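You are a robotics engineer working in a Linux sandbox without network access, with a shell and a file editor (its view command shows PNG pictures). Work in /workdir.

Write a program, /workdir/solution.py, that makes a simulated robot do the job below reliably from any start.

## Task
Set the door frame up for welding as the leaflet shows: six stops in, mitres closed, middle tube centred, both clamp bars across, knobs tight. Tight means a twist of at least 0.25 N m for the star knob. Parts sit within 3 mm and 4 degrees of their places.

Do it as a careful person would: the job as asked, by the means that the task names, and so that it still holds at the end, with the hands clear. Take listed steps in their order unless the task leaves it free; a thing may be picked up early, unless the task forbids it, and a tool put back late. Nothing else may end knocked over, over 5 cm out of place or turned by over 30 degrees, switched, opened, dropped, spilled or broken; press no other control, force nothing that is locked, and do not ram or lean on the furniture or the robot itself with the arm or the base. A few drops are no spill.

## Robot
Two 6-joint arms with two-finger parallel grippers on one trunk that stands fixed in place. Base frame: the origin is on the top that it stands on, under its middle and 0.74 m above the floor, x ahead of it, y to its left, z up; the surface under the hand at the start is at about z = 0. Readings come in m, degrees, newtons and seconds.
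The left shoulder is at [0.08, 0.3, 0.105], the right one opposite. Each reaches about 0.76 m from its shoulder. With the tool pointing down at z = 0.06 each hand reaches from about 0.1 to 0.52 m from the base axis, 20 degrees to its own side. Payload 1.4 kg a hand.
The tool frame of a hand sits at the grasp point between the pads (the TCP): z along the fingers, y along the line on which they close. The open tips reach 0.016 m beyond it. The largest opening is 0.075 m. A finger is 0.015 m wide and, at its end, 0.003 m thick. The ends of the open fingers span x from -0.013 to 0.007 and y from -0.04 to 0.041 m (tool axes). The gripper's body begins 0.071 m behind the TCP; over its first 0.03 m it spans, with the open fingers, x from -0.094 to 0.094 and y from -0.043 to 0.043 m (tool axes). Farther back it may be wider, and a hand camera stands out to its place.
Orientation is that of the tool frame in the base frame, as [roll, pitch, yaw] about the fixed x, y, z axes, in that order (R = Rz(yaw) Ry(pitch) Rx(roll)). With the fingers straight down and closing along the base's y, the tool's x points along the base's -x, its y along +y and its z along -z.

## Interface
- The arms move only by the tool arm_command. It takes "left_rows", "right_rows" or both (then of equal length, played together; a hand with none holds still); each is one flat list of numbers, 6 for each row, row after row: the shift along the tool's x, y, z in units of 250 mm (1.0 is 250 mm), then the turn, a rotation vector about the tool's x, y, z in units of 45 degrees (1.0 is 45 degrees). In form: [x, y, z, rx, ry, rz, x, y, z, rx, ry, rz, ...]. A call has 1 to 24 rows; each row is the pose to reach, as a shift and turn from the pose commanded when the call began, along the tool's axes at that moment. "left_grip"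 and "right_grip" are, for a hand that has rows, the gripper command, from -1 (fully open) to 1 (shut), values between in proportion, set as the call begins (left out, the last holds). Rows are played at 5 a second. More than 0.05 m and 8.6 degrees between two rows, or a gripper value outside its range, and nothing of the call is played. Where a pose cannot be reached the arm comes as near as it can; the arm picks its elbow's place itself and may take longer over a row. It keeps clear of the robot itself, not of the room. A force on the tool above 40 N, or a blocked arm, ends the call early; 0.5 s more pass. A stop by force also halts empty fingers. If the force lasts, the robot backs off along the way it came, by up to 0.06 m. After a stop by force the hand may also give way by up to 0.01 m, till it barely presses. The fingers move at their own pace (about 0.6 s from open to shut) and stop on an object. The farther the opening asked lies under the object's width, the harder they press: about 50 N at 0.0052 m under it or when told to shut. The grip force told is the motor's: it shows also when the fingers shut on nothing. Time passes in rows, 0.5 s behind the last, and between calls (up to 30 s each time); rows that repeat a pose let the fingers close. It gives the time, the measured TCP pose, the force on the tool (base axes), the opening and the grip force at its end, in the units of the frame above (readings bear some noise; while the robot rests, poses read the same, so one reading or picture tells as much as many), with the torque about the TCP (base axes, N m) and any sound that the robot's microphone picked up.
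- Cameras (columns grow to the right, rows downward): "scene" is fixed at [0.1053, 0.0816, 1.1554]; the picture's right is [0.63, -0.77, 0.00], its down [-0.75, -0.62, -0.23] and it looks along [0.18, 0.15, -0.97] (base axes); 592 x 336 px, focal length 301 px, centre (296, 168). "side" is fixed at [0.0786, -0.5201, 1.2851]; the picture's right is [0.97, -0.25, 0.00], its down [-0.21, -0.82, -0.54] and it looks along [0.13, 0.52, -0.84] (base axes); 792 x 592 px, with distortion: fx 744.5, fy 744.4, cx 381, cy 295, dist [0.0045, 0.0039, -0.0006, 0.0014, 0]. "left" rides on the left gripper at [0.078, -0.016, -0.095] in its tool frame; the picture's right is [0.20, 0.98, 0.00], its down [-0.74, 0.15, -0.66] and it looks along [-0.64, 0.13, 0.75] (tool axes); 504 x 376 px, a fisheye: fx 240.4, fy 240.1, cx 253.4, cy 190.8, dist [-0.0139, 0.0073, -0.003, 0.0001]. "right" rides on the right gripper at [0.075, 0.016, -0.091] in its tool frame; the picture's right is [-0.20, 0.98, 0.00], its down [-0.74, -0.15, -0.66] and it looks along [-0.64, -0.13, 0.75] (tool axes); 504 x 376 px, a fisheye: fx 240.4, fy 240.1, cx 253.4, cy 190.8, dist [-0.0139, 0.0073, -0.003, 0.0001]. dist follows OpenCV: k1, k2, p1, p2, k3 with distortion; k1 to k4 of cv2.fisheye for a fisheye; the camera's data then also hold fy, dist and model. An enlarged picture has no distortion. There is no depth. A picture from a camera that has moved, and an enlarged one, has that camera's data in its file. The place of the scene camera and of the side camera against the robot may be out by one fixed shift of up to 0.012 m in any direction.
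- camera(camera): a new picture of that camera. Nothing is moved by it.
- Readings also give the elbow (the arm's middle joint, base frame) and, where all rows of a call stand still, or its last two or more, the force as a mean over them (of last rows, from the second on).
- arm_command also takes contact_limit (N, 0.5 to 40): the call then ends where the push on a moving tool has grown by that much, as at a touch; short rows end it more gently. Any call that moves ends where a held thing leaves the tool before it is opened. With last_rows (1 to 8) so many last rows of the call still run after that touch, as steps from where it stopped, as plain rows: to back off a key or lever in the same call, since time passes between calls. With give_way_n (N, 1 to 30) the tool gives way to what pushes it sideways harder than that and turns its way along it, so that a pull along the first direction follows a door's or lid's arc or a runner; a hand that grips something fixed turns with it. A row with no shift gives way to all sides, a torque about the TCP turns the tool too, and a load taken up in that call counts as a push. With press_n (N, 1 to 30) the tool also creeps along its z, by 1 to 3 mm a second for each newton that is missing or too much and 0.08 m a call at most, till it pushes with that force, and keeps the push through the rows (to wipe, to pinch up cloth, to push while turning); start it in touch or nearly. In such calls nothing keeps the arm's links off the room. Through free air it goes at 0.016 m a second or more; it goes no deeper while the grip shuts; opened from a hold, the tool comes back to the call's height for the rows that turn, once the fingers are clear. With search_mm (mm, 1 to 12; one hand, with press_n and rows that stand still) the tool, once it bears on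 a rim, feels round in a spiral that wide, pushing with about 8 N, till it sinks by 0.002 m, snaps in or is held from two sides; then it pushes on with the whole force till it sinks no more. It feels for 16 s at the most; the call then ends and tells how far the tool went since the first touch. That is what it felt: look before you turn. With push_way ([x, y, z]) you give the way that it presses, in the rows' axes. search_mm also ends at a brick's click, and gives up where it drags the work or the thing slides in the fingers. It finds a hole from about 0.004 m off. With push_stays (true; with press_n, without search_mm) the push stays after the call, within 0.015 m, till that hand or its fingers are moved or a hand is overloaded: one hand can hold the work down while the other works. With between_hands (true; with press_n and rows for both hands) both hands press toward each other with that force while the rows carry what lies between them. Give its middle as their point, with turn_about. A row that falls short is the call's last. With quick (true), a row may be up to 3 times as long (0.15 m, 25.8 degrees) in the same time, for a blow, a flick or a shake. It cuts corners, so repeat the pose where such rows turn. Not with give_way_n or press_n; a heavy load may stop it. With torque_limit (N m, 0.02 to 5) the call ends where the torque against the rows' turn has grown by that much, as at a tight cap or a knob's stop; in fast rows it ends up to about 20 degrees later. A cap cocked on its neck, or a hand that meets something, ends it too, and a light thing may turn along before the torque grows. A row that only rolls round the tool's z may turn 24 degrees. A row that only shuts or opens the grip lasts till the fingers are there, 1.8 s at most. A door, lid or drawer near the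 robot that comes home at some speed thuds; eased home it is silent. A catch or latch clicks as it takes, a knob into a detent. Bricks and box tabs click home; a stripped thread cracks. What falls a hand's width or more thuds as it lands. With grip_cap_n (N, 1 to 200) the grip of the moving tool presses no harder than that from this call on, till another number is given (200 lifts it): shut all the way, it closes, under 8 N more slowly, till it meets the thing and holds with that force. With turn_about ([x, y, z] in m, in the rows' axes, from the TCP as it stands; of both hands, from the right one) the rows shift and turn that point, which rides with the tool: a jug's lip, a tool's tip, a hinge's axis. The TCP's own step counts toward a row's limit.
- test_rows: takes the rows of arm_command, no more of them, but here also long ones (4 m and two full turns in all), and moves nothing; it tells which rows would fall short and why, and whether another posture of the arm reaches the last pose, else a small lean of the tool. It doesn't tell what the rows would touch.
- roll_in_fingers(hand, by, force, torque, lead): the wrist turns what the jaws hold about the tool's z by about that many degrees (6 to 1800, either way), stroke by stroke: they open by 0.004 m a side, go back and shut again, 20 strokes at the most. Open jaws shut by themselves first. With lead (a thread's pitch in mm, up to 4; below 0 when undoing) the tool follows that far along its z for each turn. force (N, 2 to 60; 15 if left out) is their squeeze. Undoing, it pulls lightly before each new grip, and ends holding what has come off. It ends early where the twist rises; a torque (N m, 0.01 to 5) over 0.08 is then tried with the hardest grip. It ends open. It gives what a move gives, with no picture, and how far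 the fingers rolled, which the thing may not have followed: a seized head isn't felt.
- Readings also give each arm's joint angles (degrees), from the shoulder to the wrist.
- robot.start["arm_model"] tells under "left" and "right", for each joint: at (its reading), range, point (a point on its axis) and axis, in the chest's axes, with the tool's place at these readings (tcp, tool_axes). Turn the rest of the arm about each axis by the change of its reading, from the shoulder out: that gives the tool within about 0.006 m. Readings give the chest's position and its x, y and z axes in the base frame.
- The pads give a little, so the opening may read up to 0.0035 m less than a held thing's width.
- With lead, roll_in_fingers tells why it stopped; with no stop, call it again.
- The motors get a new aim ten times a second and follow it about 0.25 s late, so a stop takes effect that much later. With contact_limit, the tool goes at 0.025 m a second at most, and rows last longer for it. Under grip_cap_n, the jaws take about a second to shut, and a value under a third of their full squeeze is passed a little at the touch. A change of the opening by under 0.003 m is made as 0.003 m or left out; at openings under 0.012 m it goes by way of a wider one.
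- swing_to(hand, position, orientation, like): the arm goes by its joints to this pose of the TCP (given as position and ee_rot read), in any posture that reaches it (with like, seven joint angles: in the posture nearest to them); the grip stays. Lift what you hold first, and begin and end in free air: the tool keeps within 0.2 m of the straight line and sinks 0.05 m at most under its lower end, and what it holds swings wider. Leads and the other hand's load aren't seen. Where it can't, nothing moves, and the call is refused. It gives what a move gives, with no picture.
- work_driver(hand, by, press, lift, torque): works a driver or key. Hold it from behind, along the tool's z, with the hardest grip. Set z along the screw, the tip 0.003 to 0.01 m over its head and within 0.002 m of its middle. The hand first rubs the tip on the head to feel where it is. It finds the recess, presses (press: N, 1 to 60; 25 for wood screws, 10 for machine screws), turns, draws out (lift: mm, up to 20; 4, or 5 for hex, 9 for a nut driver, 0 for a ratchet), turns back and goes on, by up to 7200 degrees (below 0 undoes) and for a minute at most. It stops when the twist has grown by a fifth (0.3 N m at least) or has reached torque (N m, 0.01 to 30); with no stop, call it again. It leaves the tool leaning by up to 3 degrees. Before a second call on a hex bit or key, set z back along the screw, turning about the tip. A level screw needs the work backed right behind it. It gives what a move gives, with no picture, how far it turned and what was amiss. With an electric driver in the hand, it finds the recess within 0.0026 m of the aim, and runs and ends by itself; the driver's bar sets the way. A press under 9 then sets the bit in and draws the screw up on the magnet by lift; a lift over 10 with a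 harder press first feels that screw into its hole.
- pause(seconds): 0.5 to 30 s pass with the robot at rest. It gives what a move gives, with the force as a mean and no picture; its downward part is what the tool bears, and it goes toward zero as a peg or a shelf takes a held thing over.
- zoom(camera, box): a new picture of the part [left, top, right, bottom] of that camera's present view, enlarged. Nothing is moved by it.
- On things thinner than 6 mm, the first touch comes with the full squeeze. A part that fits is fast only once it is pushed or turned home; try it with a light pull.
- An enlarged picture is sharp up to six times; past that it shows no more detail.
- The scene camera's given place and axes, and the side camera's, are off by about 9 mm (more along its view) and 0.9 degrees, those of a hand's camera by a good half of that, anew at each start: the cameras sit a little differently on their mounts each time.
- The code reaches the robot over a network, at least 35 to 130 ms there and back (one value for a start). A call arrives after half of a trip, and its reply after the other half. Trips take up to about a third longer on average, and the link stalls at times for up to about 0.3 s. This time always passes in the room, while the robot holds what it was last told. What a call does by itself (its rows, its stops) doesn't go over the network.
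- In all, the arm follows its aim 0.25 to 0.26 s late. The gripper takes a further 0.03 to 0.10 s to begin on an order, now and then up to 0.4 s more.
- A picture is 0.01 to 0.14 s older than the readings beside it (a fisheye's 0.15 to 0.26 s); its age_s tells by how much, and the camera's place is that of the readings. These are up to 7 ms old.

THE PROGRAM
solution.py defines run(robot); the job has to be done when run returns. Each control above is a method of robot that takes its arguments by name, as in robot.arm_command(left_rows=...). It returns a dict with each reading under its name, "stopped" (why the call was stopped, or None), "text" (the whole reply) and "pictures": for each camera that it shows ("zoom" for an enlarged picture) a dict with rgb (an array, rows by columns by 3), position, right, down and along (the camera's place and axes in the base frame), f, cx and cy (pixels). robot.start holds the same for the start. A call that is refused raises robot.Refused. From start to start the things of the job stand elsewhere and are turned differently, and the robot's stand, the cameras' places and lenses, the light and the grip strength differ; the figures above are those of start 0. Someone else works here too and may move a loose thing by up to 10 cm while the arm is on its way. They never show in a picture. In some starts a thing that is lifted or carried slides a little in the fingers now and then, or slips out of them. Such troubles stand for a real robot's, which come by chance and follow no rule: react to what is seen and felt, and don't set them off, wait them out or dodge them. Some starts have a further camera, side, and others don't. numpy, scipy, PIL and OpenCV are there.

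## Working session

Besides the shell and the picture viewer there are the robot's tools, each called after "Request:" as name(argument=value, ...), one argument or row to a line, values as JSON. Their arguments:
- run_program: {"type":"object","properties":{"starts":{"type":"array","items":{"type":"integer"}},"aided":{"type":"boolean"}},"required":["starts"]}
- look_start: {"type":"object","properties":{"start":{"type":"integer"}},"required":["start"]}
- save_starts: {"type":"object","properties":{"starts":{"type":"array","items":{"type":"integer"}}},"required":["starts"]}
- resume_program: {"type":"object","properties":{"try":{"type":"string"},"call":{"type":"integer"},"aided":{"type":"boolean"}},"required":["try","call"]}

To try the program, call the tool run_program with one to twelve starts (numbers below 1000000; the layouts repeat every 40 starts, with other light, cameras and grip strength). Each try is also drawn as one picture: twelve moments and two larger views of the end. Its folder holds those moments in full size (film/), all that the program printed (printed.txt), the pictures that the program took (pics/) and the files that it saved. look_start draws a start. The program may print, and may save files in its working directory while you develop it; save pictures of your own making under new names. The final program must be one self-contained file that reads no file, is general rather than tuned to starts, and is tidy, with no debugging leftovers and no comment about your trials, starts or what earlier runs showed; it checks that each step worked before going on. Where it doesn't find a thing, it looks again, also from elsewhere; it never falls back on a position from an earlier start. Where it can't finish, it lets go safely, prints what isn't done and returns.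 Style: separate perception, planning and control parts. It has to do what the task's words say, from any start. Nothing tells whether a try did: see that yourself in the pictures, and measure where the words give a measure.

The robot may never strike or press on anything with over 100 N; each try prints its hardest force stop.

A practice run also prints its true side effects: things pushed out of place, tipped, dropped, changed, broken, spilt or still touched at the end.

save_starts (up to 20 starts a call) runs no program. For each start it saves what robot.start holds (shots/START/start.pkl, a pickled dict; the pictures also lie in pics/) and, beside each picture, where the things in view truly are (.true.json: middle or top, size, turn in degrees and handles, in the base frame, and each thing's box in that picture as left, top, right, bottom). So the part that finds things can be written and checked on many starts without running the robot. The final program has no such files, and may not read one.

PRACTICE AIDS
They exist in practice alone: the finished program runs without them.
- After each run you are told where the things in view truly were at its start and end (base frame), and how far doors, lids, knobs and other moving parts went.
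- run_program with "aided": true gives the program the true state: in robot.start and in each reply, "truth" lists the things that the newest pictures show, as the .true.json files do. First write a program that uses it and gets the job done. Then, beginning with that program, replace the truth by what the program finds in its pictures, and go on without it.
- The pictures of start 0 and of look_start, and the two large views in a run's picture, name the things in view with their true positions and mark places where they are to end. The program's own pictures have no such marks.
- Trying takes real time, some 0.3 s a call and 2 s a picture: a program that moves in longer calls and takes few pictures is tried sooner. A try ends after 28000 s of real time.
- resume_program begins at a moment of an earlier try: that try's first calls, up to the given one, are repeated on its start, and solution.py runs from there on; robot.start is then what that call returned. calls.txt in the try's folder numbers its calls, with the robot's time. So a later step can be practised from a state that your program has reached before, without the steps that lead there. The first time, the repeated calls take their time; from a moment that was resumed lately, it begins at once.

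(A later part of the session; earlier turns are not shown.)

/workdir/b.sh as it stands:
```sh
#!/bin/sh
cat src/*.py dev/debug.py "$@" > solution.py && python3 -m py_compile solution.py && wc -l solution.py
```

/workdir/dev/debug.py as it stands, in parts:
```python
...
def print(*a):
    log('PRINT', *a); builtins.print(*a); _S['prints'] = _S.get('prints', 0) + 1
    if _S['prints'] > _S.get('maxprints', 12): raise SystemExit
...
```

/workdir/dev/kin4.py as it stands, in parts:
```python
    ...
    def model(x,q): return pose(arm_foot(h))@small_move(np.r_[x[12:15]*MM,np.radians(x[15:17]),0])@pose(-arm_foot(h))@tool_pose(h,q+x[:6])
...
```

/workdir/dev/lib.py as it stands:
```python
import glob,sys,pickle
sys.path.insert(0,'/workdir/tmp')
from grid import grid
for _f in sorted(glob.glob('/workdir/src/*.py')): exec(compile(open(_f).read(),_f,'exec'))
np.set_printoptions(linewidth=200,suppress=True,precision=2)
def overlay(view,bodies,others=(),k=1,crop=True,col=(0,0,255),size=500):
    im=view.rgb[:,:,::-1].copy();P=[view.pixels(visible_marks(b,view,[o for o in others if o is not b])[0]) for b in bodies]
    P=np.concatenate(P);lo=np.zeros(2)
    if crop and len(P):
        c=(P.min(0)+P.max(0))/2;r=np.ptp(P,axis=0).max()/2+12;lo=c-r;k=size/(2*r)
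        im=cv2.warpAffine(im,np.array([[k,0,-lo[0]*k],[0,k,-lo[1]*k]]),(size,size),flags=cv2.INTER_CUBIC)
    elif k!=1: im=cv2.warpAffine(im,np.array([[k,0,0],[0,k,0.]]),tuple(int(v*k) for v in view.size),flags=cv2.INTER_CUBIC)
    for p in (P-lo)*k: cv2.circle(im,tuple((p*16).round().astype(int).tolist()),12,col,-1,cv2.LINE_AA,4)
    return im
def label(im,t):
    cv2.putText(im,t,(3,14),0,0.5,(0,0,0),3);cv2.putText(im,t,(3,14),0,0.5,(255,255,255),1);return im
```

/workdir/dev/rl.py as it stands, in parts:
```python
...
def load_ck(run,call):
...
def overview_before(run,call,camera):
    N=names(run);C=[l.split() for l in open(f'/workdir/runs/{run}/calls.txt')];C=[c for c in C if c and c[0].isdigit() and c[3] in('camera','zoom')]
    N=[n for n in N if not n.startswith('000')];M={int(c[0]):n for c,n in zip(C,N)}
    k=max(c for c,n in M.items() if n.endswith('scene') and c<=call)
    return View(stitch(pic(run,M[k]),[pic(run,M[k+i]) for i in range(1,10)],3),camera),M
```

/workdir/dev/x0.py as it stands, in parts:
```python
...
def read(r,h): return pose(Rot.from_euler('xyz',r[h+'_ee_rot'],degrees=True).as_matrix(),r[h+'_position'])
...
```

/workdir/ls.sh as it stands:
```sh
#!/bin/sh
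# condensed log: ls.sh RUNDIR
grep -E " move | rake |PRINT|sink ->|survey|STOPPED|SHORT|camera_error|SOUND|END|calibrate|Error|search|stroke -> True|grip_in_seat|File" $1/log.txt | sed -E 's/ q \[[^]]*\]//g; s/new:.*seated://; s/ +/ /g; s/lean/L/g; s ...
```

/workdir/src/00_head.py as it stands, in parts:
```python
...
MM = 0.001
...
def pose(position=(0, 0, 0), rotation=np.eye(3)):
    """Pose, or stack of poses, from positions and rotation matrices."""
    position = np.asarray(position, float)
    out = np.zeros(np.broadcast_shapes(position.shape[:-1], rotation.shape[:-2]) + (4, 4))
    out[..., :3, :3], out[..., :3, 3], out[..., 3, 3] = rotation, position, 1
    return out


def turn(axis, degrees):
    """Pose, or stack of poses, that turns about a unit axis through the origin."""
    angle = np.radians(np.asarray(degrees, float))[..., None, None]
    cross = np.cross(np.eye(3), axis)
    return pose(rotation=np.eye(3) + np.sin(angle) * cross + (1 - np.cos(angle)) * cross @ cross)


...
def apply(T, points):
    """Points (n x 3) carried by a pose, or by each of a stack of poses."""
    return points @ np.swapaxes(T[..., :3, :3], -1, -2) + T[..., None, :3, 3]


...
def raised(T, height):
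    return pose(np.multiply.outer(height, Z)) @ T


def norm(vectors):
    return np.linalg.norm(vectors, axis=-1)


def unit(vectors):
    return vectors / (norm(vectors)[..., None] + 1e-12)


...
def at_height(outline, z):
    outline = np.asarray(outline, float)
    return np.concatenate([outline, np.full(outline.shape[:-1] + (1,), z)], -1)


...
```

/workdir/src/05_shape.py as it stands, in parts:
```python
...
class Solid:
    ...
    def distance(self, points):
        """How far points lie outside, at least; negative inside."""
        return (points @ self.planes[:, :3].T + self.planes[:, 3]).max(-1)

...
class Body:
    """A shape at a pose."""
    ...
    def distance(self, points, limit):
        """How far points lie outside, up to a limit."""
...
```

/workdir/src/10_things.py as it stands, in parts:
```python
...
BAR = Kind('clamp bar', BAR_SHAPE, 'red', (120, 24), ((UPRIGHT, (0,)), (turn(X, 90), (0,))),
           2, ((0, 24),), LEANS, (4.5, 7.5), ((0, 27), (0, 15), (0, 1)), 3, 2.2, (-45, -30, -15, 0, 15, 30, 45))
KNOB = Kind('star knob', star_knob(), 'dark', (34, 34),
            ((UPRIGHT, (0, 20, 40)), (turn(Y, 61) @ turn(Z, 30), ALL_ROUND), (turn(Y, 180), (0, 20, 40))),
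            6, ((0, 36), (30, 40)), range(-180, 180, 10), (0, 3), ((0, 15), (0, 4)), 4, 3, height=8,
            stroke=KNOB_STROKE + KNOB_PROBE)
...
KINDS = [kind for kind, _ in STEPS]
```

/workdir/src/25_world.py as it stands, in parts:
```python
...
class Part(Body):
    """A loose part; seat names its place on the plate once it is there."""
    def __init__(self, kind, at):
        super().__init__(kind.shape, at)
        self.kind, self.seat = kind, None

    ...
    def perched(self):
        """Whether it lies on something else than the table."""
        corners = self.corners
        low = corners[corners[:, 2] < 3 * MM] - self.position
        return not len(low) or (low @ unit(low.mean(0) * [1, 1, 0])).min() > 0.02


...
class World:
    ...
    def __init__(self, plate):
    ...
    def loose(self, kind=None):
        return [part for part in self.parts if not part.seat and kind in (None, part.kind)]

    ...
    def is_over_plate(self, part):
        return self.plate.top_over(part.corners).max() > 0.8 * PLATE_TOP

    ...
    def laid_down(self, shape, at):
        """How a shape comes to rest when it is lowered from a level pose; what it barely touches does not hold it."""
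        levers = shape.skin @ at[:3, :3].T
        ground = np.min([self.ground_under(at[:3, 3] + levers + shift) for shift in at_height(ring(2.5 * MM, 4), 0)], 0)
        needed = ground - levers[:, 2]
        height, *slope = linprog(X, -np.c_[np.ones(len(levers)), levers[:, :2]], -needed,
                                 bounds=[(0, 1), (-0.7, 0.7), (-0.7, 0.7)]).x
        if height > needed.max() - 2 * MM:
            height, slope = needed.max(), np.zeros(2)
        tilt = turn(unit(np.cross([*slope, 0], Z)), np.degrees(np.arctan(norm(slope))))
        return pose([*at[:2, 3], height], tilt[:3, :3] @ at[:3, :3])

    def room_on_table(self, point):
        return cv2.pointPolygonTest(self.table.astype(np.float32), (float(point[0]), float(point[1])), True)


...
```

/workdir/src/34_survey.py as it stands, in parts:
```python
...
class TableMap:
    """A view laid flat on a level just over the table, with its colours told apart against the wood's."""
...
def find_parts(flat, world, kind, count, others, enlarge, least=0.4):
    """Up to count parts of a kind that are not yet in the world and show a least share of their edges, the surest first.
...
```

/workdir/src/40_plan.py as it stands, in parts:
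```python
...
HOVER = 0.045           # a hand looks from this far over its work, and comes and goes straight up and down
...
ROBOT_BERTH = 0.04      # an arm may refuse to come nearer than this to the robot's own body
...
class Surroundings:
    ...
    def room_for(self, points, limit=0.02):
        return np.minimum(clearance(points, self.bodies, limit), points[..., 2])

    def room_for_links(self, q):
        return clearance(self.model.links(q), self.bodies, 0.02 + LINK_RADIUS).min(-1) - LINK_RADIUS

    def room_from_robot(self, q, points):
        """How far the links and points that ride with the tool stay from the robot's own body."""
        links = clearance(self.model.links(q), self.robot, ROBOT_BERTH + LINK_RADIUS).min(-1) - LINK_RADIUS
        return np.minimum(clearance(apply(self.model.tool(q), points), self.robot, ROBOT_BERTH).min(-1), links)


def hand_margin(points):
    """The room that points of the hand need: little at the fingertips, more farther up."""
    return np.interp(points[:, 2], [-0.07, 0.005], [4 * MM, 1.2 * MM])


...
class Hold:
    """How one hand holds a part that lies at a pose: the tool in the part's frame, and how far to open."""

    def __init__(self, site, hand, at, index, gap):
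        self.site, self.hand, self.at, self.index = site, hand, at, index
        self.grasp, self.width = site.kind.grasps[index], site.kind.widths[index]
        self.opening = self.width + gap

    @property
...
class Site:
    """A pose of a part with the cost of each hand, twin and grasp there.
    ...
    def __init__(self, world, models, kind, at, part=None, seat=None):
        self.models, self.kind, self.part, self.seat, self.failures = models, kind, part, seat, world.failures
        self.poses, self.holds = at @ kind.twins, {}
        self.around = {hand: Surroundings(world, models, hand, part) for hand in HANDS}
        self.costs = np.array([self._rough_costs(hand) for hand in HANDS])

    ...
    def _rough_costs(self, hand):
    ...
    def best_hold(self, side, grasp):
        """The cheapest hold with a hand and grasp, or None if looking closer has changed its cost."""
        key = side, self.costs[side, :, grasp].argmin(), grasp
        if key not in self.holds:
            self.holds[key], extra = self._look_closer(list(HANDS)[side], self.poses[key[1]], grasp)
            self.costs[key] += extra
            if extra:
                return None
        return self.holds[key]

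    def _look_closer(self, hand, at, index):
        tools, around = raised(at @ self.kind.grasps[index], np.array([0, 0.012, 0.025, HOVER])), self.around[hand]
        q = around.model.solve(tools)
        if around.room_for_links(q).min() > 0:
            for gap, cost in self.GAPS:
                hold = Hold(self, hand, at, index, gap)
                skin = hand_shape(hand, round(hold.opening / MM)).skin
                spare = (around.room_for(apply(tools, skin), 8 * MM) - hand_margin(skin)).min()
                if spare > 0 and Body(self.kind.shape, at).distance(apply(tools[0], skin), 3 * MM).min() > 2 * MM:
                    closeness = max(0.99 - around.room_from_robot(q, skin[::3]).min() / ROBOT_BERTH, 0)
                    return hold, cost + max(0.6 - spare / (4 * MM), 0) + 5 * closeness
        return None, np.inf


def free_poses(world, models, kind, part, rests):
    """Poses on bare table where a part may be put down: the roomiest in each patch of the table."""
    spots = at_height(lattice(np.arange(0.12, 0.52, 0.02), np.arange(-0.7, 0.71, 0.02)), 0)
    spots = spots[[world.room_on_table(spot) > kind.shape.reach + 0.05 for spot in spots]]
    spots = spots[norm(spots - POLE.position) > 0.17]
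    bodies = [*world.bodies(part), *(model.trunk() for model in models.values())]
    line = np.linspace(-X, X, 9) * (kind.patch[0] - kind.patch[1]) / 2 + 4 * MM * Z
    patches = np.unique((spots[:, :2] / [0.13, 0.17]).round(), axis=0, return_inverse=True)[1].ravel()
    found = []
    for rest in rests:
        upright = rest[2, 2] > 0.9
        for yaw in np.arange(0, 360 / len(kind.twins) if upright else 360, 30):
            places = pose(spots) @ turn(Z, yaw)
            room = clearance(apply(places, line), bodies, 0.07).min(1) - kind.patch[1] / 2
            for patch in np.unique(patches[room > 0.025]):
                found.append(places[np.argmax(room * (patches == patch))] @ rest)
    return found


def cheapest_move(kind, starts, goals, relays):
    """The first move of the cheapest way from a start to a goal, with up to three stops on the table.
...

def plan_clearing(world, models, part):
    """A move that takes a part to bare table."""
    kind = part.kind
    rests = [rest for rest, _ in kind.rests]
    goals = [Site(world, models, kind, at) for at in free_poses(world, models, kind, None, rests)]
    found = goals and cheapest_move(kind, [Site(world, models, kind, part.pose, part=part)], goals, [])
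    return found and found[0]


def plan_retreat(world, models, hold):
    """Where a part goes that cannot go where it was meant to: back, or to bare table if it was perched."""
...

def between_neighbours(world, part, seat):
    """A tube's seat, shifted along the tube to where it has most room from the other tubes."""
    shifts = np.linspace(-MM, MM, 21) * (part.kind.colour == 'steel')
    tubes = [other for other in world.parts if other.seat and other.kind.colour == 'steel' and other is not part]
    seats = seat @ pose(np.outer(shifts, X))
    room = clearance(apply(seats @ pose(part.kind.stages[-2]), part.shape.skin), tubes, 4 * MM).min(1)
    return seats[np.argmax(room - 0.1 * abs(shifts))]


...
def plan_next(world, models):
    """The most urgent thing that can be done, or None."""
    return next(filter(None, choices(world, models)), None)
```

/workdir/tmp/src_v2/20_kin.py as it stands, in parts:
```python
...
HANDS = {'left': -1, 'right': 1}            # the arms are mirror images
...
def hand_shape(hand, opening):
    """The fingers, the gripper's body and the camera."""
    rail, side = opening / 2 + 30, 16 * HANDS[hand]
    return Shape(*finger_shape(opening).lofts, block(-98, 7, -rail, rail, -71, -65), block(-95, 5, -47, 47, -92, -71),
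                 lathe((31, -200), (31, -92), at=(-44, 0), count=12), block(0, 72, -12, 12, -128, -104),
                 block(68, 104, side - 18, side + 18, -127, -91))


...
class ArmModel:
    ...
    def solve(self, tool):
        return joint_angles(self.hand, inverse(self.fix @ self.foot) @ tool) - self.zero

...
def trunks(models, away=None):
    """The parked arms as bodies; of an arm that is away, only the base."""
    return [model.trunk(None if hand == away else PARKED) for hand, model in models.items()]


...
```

```bash
cd /workdir && ./ls.sh runs/026_start3 | grep -n -A7 "clamp" | head -30; cat > tmp/k3.py <<'E'
exec(open('/workdir/dev/rl.py').read())
cks=sorted(int(f.split('_')[-1][:-4]) for f in glob.glob('runs/026_start3/ck_*.pkl'))
print(cks)
for c in cks[-3:-2]:
    w,ms,st=load_ck('026_start3',c)
    view,M=overview_before('026_start3',c,st['scene'])
    print([(p.kind.name,(p.position*1e3).round(),p.perched) for p in w.loose()])
    w.parts=[p for p in w.parts if p.seat]
    flat=TableMap(view,w.table)
    for k in (BAR,KNOB):
        t0=time.time();F=find_parts(flat,w,k,2,trunks(ms),lambda p:[view]);w.parts+=F
        print([(p.kind.name,(p.position*1e3).round(),p.pose[2,:3],p.perched,w.is_over_plate(p)) for p in F],time.time()-t0)
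    t0=time.time();a=plan_next(w,ms);print(a[0].at[:3,3],a[1].at[:3,3],a[1].site.seat,time.time()-t0)
    t0=time.time();r=plan_retreat(w,ms,a[0]);print(r.at[:3,3],time.time()-t0)
for k in KINDS:
    for rest,_ in k.rests: print(k.name,Part(k,pose([.3,.5,0])@rest).perched,(w.laid_down(k.shape,pose([.3,.6,.05])@rest)-pose([.3,.6,0])@rest)[2].round(3))
E
python3 tmp/k3.py
```

```text
68: 1338 1128 move right clamp bar  [ 496. -249. 6.] L 10 ==> right clamp bar the left stud at [341. -97. 50.] L 10
69- 1371 1146 STOPPED stopped in row 16 (right hand): the held thing left the tool; the commanded pose is now the measured one
70- 1371 1146 PRINT Looking again: stopped in row 16 (right hand): the held thing left the tool; the commanded pose is now the measured one.
71- 1381 1164 survey -> n=15 lon(-52.5 0.6 0.1|0.7) sho(0.5 102.5 1.0|1.4) sho(0.0 -102.7 -0.6|1.3) mid(0.7 -0.5 -0.1|0.9) lon(53.4 -0.9 -0.3|1.5)
72: 1381 1164 move right clamp bar  [ 557. -474. 6.] L 20 ==> right clamp bar the right stud at [ 342. -197. 50.] L 20
73- 1437 1202 sink -> False
74- 1451 1215 sink -> False
75- 1461 1225 sink -> False
76- 1491 1252 sink -> False
77- 1508 1268 sink -> False
78- 1528 1288 sink -> False
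79- 1541 1302 sink -> False
--
81: 1567 1322 PRINT Looking again: a clamp bar does not go into its place.
82- 1577 1338 survey -> n=15 lon(-52.4 0.7 0.1|0.8) sho(0.6 102.5 1.0|1.4) sho(0.0 -102.7 -0.6|1.3) mid(0.3 -0.5 -0.2|0.7) lon(53.4 -0.9 -0.3|1.5)
83: 1577 1338 move right clamp bar  [ 555. -472. 6.] L 30 ==> right clamp bar the right stud at [ 342. -197. 50.] L 30
84- 1637 1379 sink -> False
85- 1655 1396 sink -> False
86- 1668 1409 sink -> False
87- 1683 1424 sink -> False
88- 1694 1434 sink -> False
89: 1707 1442 PRINT Looking again: a clamp bar has slid too far in the fingers.
90- 1718 1458 survey -> n=15 lon(-52.4 0.7 0.1|0.7) sho(0.6 102.5 1.0|1.4) sho(0.0 -102.7 -0.6|1.3) mid(0.5 -0.5 -0.1|0.8) lon(53.4 -0.9 -0.3|1.5)
91: 1718 1458 move right clamp bar  [ 555. -470. 6.] L 20 ==> right clamp bar the left stud at [341. -97. 50.] L 20
92- 1754 1481 sink -> True
93- 1765 1498 survey -> n=15 lon(-52.4 0.7 0.1|0.8) sho(0.7 102.5 1.0|1.5) sho(0.0 -102.7 -0.6|1.3) mid(0.6 -0.6 -0.2|0.9) cla(-0.6 49.9 0.1|0.6) lon(53.4 -1.0 -0.3|1.5)
94: 1765 1498 PRINT Not done: no clamp bar at the right stud; no star knob at the left stud; no star knob at the right stud.
95- 1765 1498 END real 927 cpu 106
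[105, 143, 184, 242, 295, 348, 372, 398, 432, 475, 550, 588, 623, 658, 688, 780, 837, 903, 935, 1016, 1077, 1128, 1164, 1338, 1458, 1498]
[('clamp bar', array([ 555., -472.,    6.]), np.False_), ('star knob', array([ 241., -568.,   14.]), np.False_), ('star knob', array([ 453., -639.,   14.]), np.False_), ('clamp bar', array([ 347., -169.,   30.]), True)]
[('clamp bar', array([ 347., -168.,   50.]), array([0., 0., 1.]), True, np.True_), ('clamp bar', array([ 555., -472.,    6.]), array([0., 0., 1.]), np.False_, np.False_)] 2.7331020832061768
[('star knob', array([ 453., -639.,   14.]), array([0., 0., 1.]), np.False_, np.False_), ('star knob', array([ 241., -568.,   14.]), array([0., 0., 1.]), np.False_, np.False_)] 6.760772943496704
[ 0.35 -0.17  0.05] [ 0.34 -0.2   0.05] the right stud 0.16890478134155273
[ 0.35 -0.17  0.05] 1.9625983238220215
stop False [0. 0. 0. 0.]
stop False [0. 0. 0. 0.]
stop False [0. 0. 0. 0.]
long tube False [0. 0. 0. 0.]
long tube False [0. 0. 0. 0.]
long tube False [0. 0. 0. 0.]
short tube False [0. 0. 0. 0.]
short tube False [0. 0. 0. 0.]
short tube False [0. 0. 0. 0.]
middle tube False [0. 0. 0. 0.]
clamp bar False [0. 0. 0. 0.]
clamp bar False [0. 0. 0. 0.]
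star knob False [0. 0. 0. 0.]
star knob False [0. 0. 0. 0.]
star knob False [0. 0. 0. 0.]
```

```bash
cd /workdir && cat >> tmp/k3.py <<'E'
hold=a[0];kind, side = hold.site.kind, list(HANDS).index(hold.hand)
poses = free_poses(w, ms, kind, hold.site.part, [rest for rest, _ in kind.rests])
sites = [Site(w, ms, kind, at) for at in poses]
print(hold.hand,ms[hold.hand].solve(hold.tool),len(sites),sorted(s.costs[side,:,hold.index].min() for s in sites)[:10],Part(kind,hold.at).perched)
print([(s.poses[0][:3,3],s.best_hold(side,hold.index),s.costs[side,:,hold.index]) for s in sorted(sites,key=lambda s:s.costs[side,:,hold.index].min())[:5]])
print(np.unique(np.array(poses)[:,:2,3].round(2),axis=0))
E
python3 tmp/k3.py | tail -32
```

```text
 [ 0.34  0.12]
 [ 0.34  0.14]
 [ 0.34  0.16]
 [ 0.34  0.26]
 [ 0.4  -0.56]
 [ 0.42 -0.56]
 [ 0.42 -0.52]
 [ 0.42 -0.44]
 [ 0.42 -0.42]
 [ 0.44 -0.54]
 [ 0.44 -0.4 ]
 [ 0.44 -0.38]
 [ 0.44  0.08]
 [ 0.46 -0.56]
 [ 0.46 -0.54]
 [ 0.46 -0.4 ]
 [ 0.46 -0.38]
 [ 0.46  0.08]
 [ 0.46  0.1 ]
 [ 0.46  0.12]
 [ 0.46  0.14]
 [ 0.46  0.16]
 [ 0.46  0.26]
 [ 0.48 -0.38]
 [ 0.48  0.08]
 [ 0.5  -0.68]
 [ 0.5  -0.6 ]
 [ 0.5  -0.58]
 [ 0.5  -0.56]
 [ 0.5  -0.26]
 [ 0.5  -0.1 ]
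 [ 0.5   0.08]]
```

```bash
cd /workdir && python3 tmp/k3.py | grep -A6 "^right\|^left" | cut -c1-900
```

```text
right [21.06 25.09 88.36 70.48 88.41  6.71] 381 [np.float64(1.072032063153981e-11), np.float64(1.072032063153981e-11), np.float64(1.072032063153981e-11), np.float64(1.072032063153981e-11), np.float64(1.072032063153981e-11), np.float64(1.072032063153981e-11), np.float64(1.072032063153981e-11), np.float64(1.072032063153981e-11), np.float64(1.072032063153981e-11), np.float64(1.072032063153981e-11)] True
[(array([ 0.12, -0.68,  0.01]), None, array([0.28, 0.  ])), (array([ 0.12, -0.5 ,  0.01]), None, array([0.28, 0.  ])), (array([ 0.16, -0.42,  0.01]), None, array([0.28,  inf])), (array([ 0.12, -0.14,  0.01]), None, array([0.28, 0.25])), (array([0.16, 0.08, 0.01]), None, array([0.28, 0.  ]))]
[[ 0.12 -0.68]
 [ 0.12 -0.58]
 [ 0.12 -0.54]
 [ 0.12 -0.5 ]
 [ 0.12 -0.14]
```

```bash
cd /workdir && cat > tmp/sub.py <<'E'
def sub(f, a, b, n=1):
    s = open(f).read(); assert s.count(a) >= 1, (f, a); assert n != 1 or s.count(a) == 1, (f, a, s.count(a)); open(f, 'w').write(s.replace(a, b))
def between(f, a, b, new):
    s = open(f).read(); i = s.index(a); j = s.index(b, i); open(f, 'w').write(s[:i] + new + s[j:])
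E
python3 - <<'E'
exec(open('tmp/sub.py').read())
f = 'src/40_plan.py'
sub(f, '''    def __init__(self, site, hand, at, index, gap):
        self.site, self.hand, self.at, self.index = site, hand, at, index
        self.grasp, self.width = site.kind.grasps[index], site.kind.widths[index]
        self.opening = self.width + gap
''', '''    def __init__(self, site, key, gap):
        side, twin, grasp = self.key = key
        self.site, self.hand, self.at = site, list(HANDS)[side], site.poses[twin]
        self.grasp, self.width = site.kind.grasps[grasp], site.kind.widths[grasp]
        self.opening = self.width + gap
''')
sub(f, "self._look_closer(list(HANDS)[side], self.poses[key[1]], grasp)", "self._look_closer(key)")
between(f, "    def _look_closer(", "def free_poses", '''    def _look_closer(self, key):
        for gap, cost in self.GAPS:
            hold = Hold(self, key, gap)
            tools, around = raised(hold.tool, np.array([0, 0.012, 0.025, HOVER])), self.around[hold.hand]
            q, skin = around.model.solve(tools), hand_shape(hold.hand, round(hold.opening / MM)).skin
            if around.room_for_links(q).min() < 0:
                break
            spare = (around.room_for(apply(tools, skin), 8 * MM) - hand_margin(skin)).min()
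            if spare > 0 and Body(self.kind.shape, hold.at).distance(apply(hold.tool, skin), 3 * MM).min() > 2 * MM:
                closeness = max(0.99 - around.room_from_robot(q, skin[::3]).min() / ROBOT_BERTH, 0)
                return hold, cost + max(0.6 - spare / (4 * MM), 0) + 5 * closeness
        return None, np.inf


''')
between(f, "def plan_clearing(", "def between_neighbours", '''def plan_clearing(world, models, part, hold=None):
    """A move that takes a part to bare table; with a hold, in that hold."""
    kind, start = part.kind, hold.site if hold else Site(world, models, part.kind, part.pose, part=part)
    if hold:
        start.costs[:], start.costs[hold.key] = np.inf, 0
    rests = [rest for rest, _ in kind.rests]
    goals = [Site(world, models, kind, at) for at in free_poses(world, models, kind, None, rests)]
    found = goals and cheapest_move(kind, [start], goals, [])
    return found and found[0]


def plan_retreat(world, models, hold):
    """Where a part goes that cannot go where it was meant to: back, or to bare table if it was perched."""
    move = Part(hold.site.kind, hold.at).perched and plan_clearing(world, models, hold.site.part, hold)
    return move[1] if move else hold


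''')
f = 'src/25_world.py'
between(f, "        needed = ground - levers[:, 2]", "    def room_on_table", '''        needed = ground - levers[:, 2]
        height, slope = needed.max(), np.zeros(2)
        if np.ptp(ground) > 3 * MM:
            lowest = linprog(X, -at_height(levers[:, :2], 1)[:, [2, 0, 1]], -needed, bounds=[(0, 1)] + [(-0.7, 0.7)] * 2).x
            if lowest[0] < height - 2 * MM:
                height, slope = lowest[0], lowest[1:]
        tilt = turn(unit(np.cross([*slope, 0], Z)), np.degrees(np.arctan(norm(slope))))
        return pose([*at[:2, 3], height], tilt[:3, :3] @ at[:3, :3])

''')
E
sed -i '/^hold=a\[0\]/,$d' tmp/k3.py; python3 tmp/k3.py | head -6 | tail -4; ./b.sh
```

```text
[('clamp bar', array([ 347., -168.,   50.]), array([0., 0., 1.]), True, np.True_), ('clamp bar', array([ 555., -472.,    6.]), array([0., 0., 1.]), np.False_, np.False_)] 2.092458486557007
[('star knob', array([ 453., -639.,   14.]), array([0., 0., 1.]), np.False_, np.False_), ('star knob', array([ 241., -568.,   14.]), array([0., 0., 1.]), np.False_, np.False_)] 5.2936084270477295
[ 0.35 -0.17  0.05] [ 0.34 -0.2   0.05] the right stud 0.09398841857910156
[ 0.12 -0.68  0.01] 1.2854063510894775
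2289 solution.py
```

```bash
cd /workdir && python3 - <<'E'
exec(open('tmp/sub.py').read())
sub('src/40_plan.py', "self.costs = np.array([self._rough_costs(hand) for hand in HANDS])", "self.costs = np.array([self._rough_costs(hand) for hand in HANDS]) + norm(at[:3, 3] - world.plate.position) / 2")
E
./b.sh
```

```text
2289 solution.py
```

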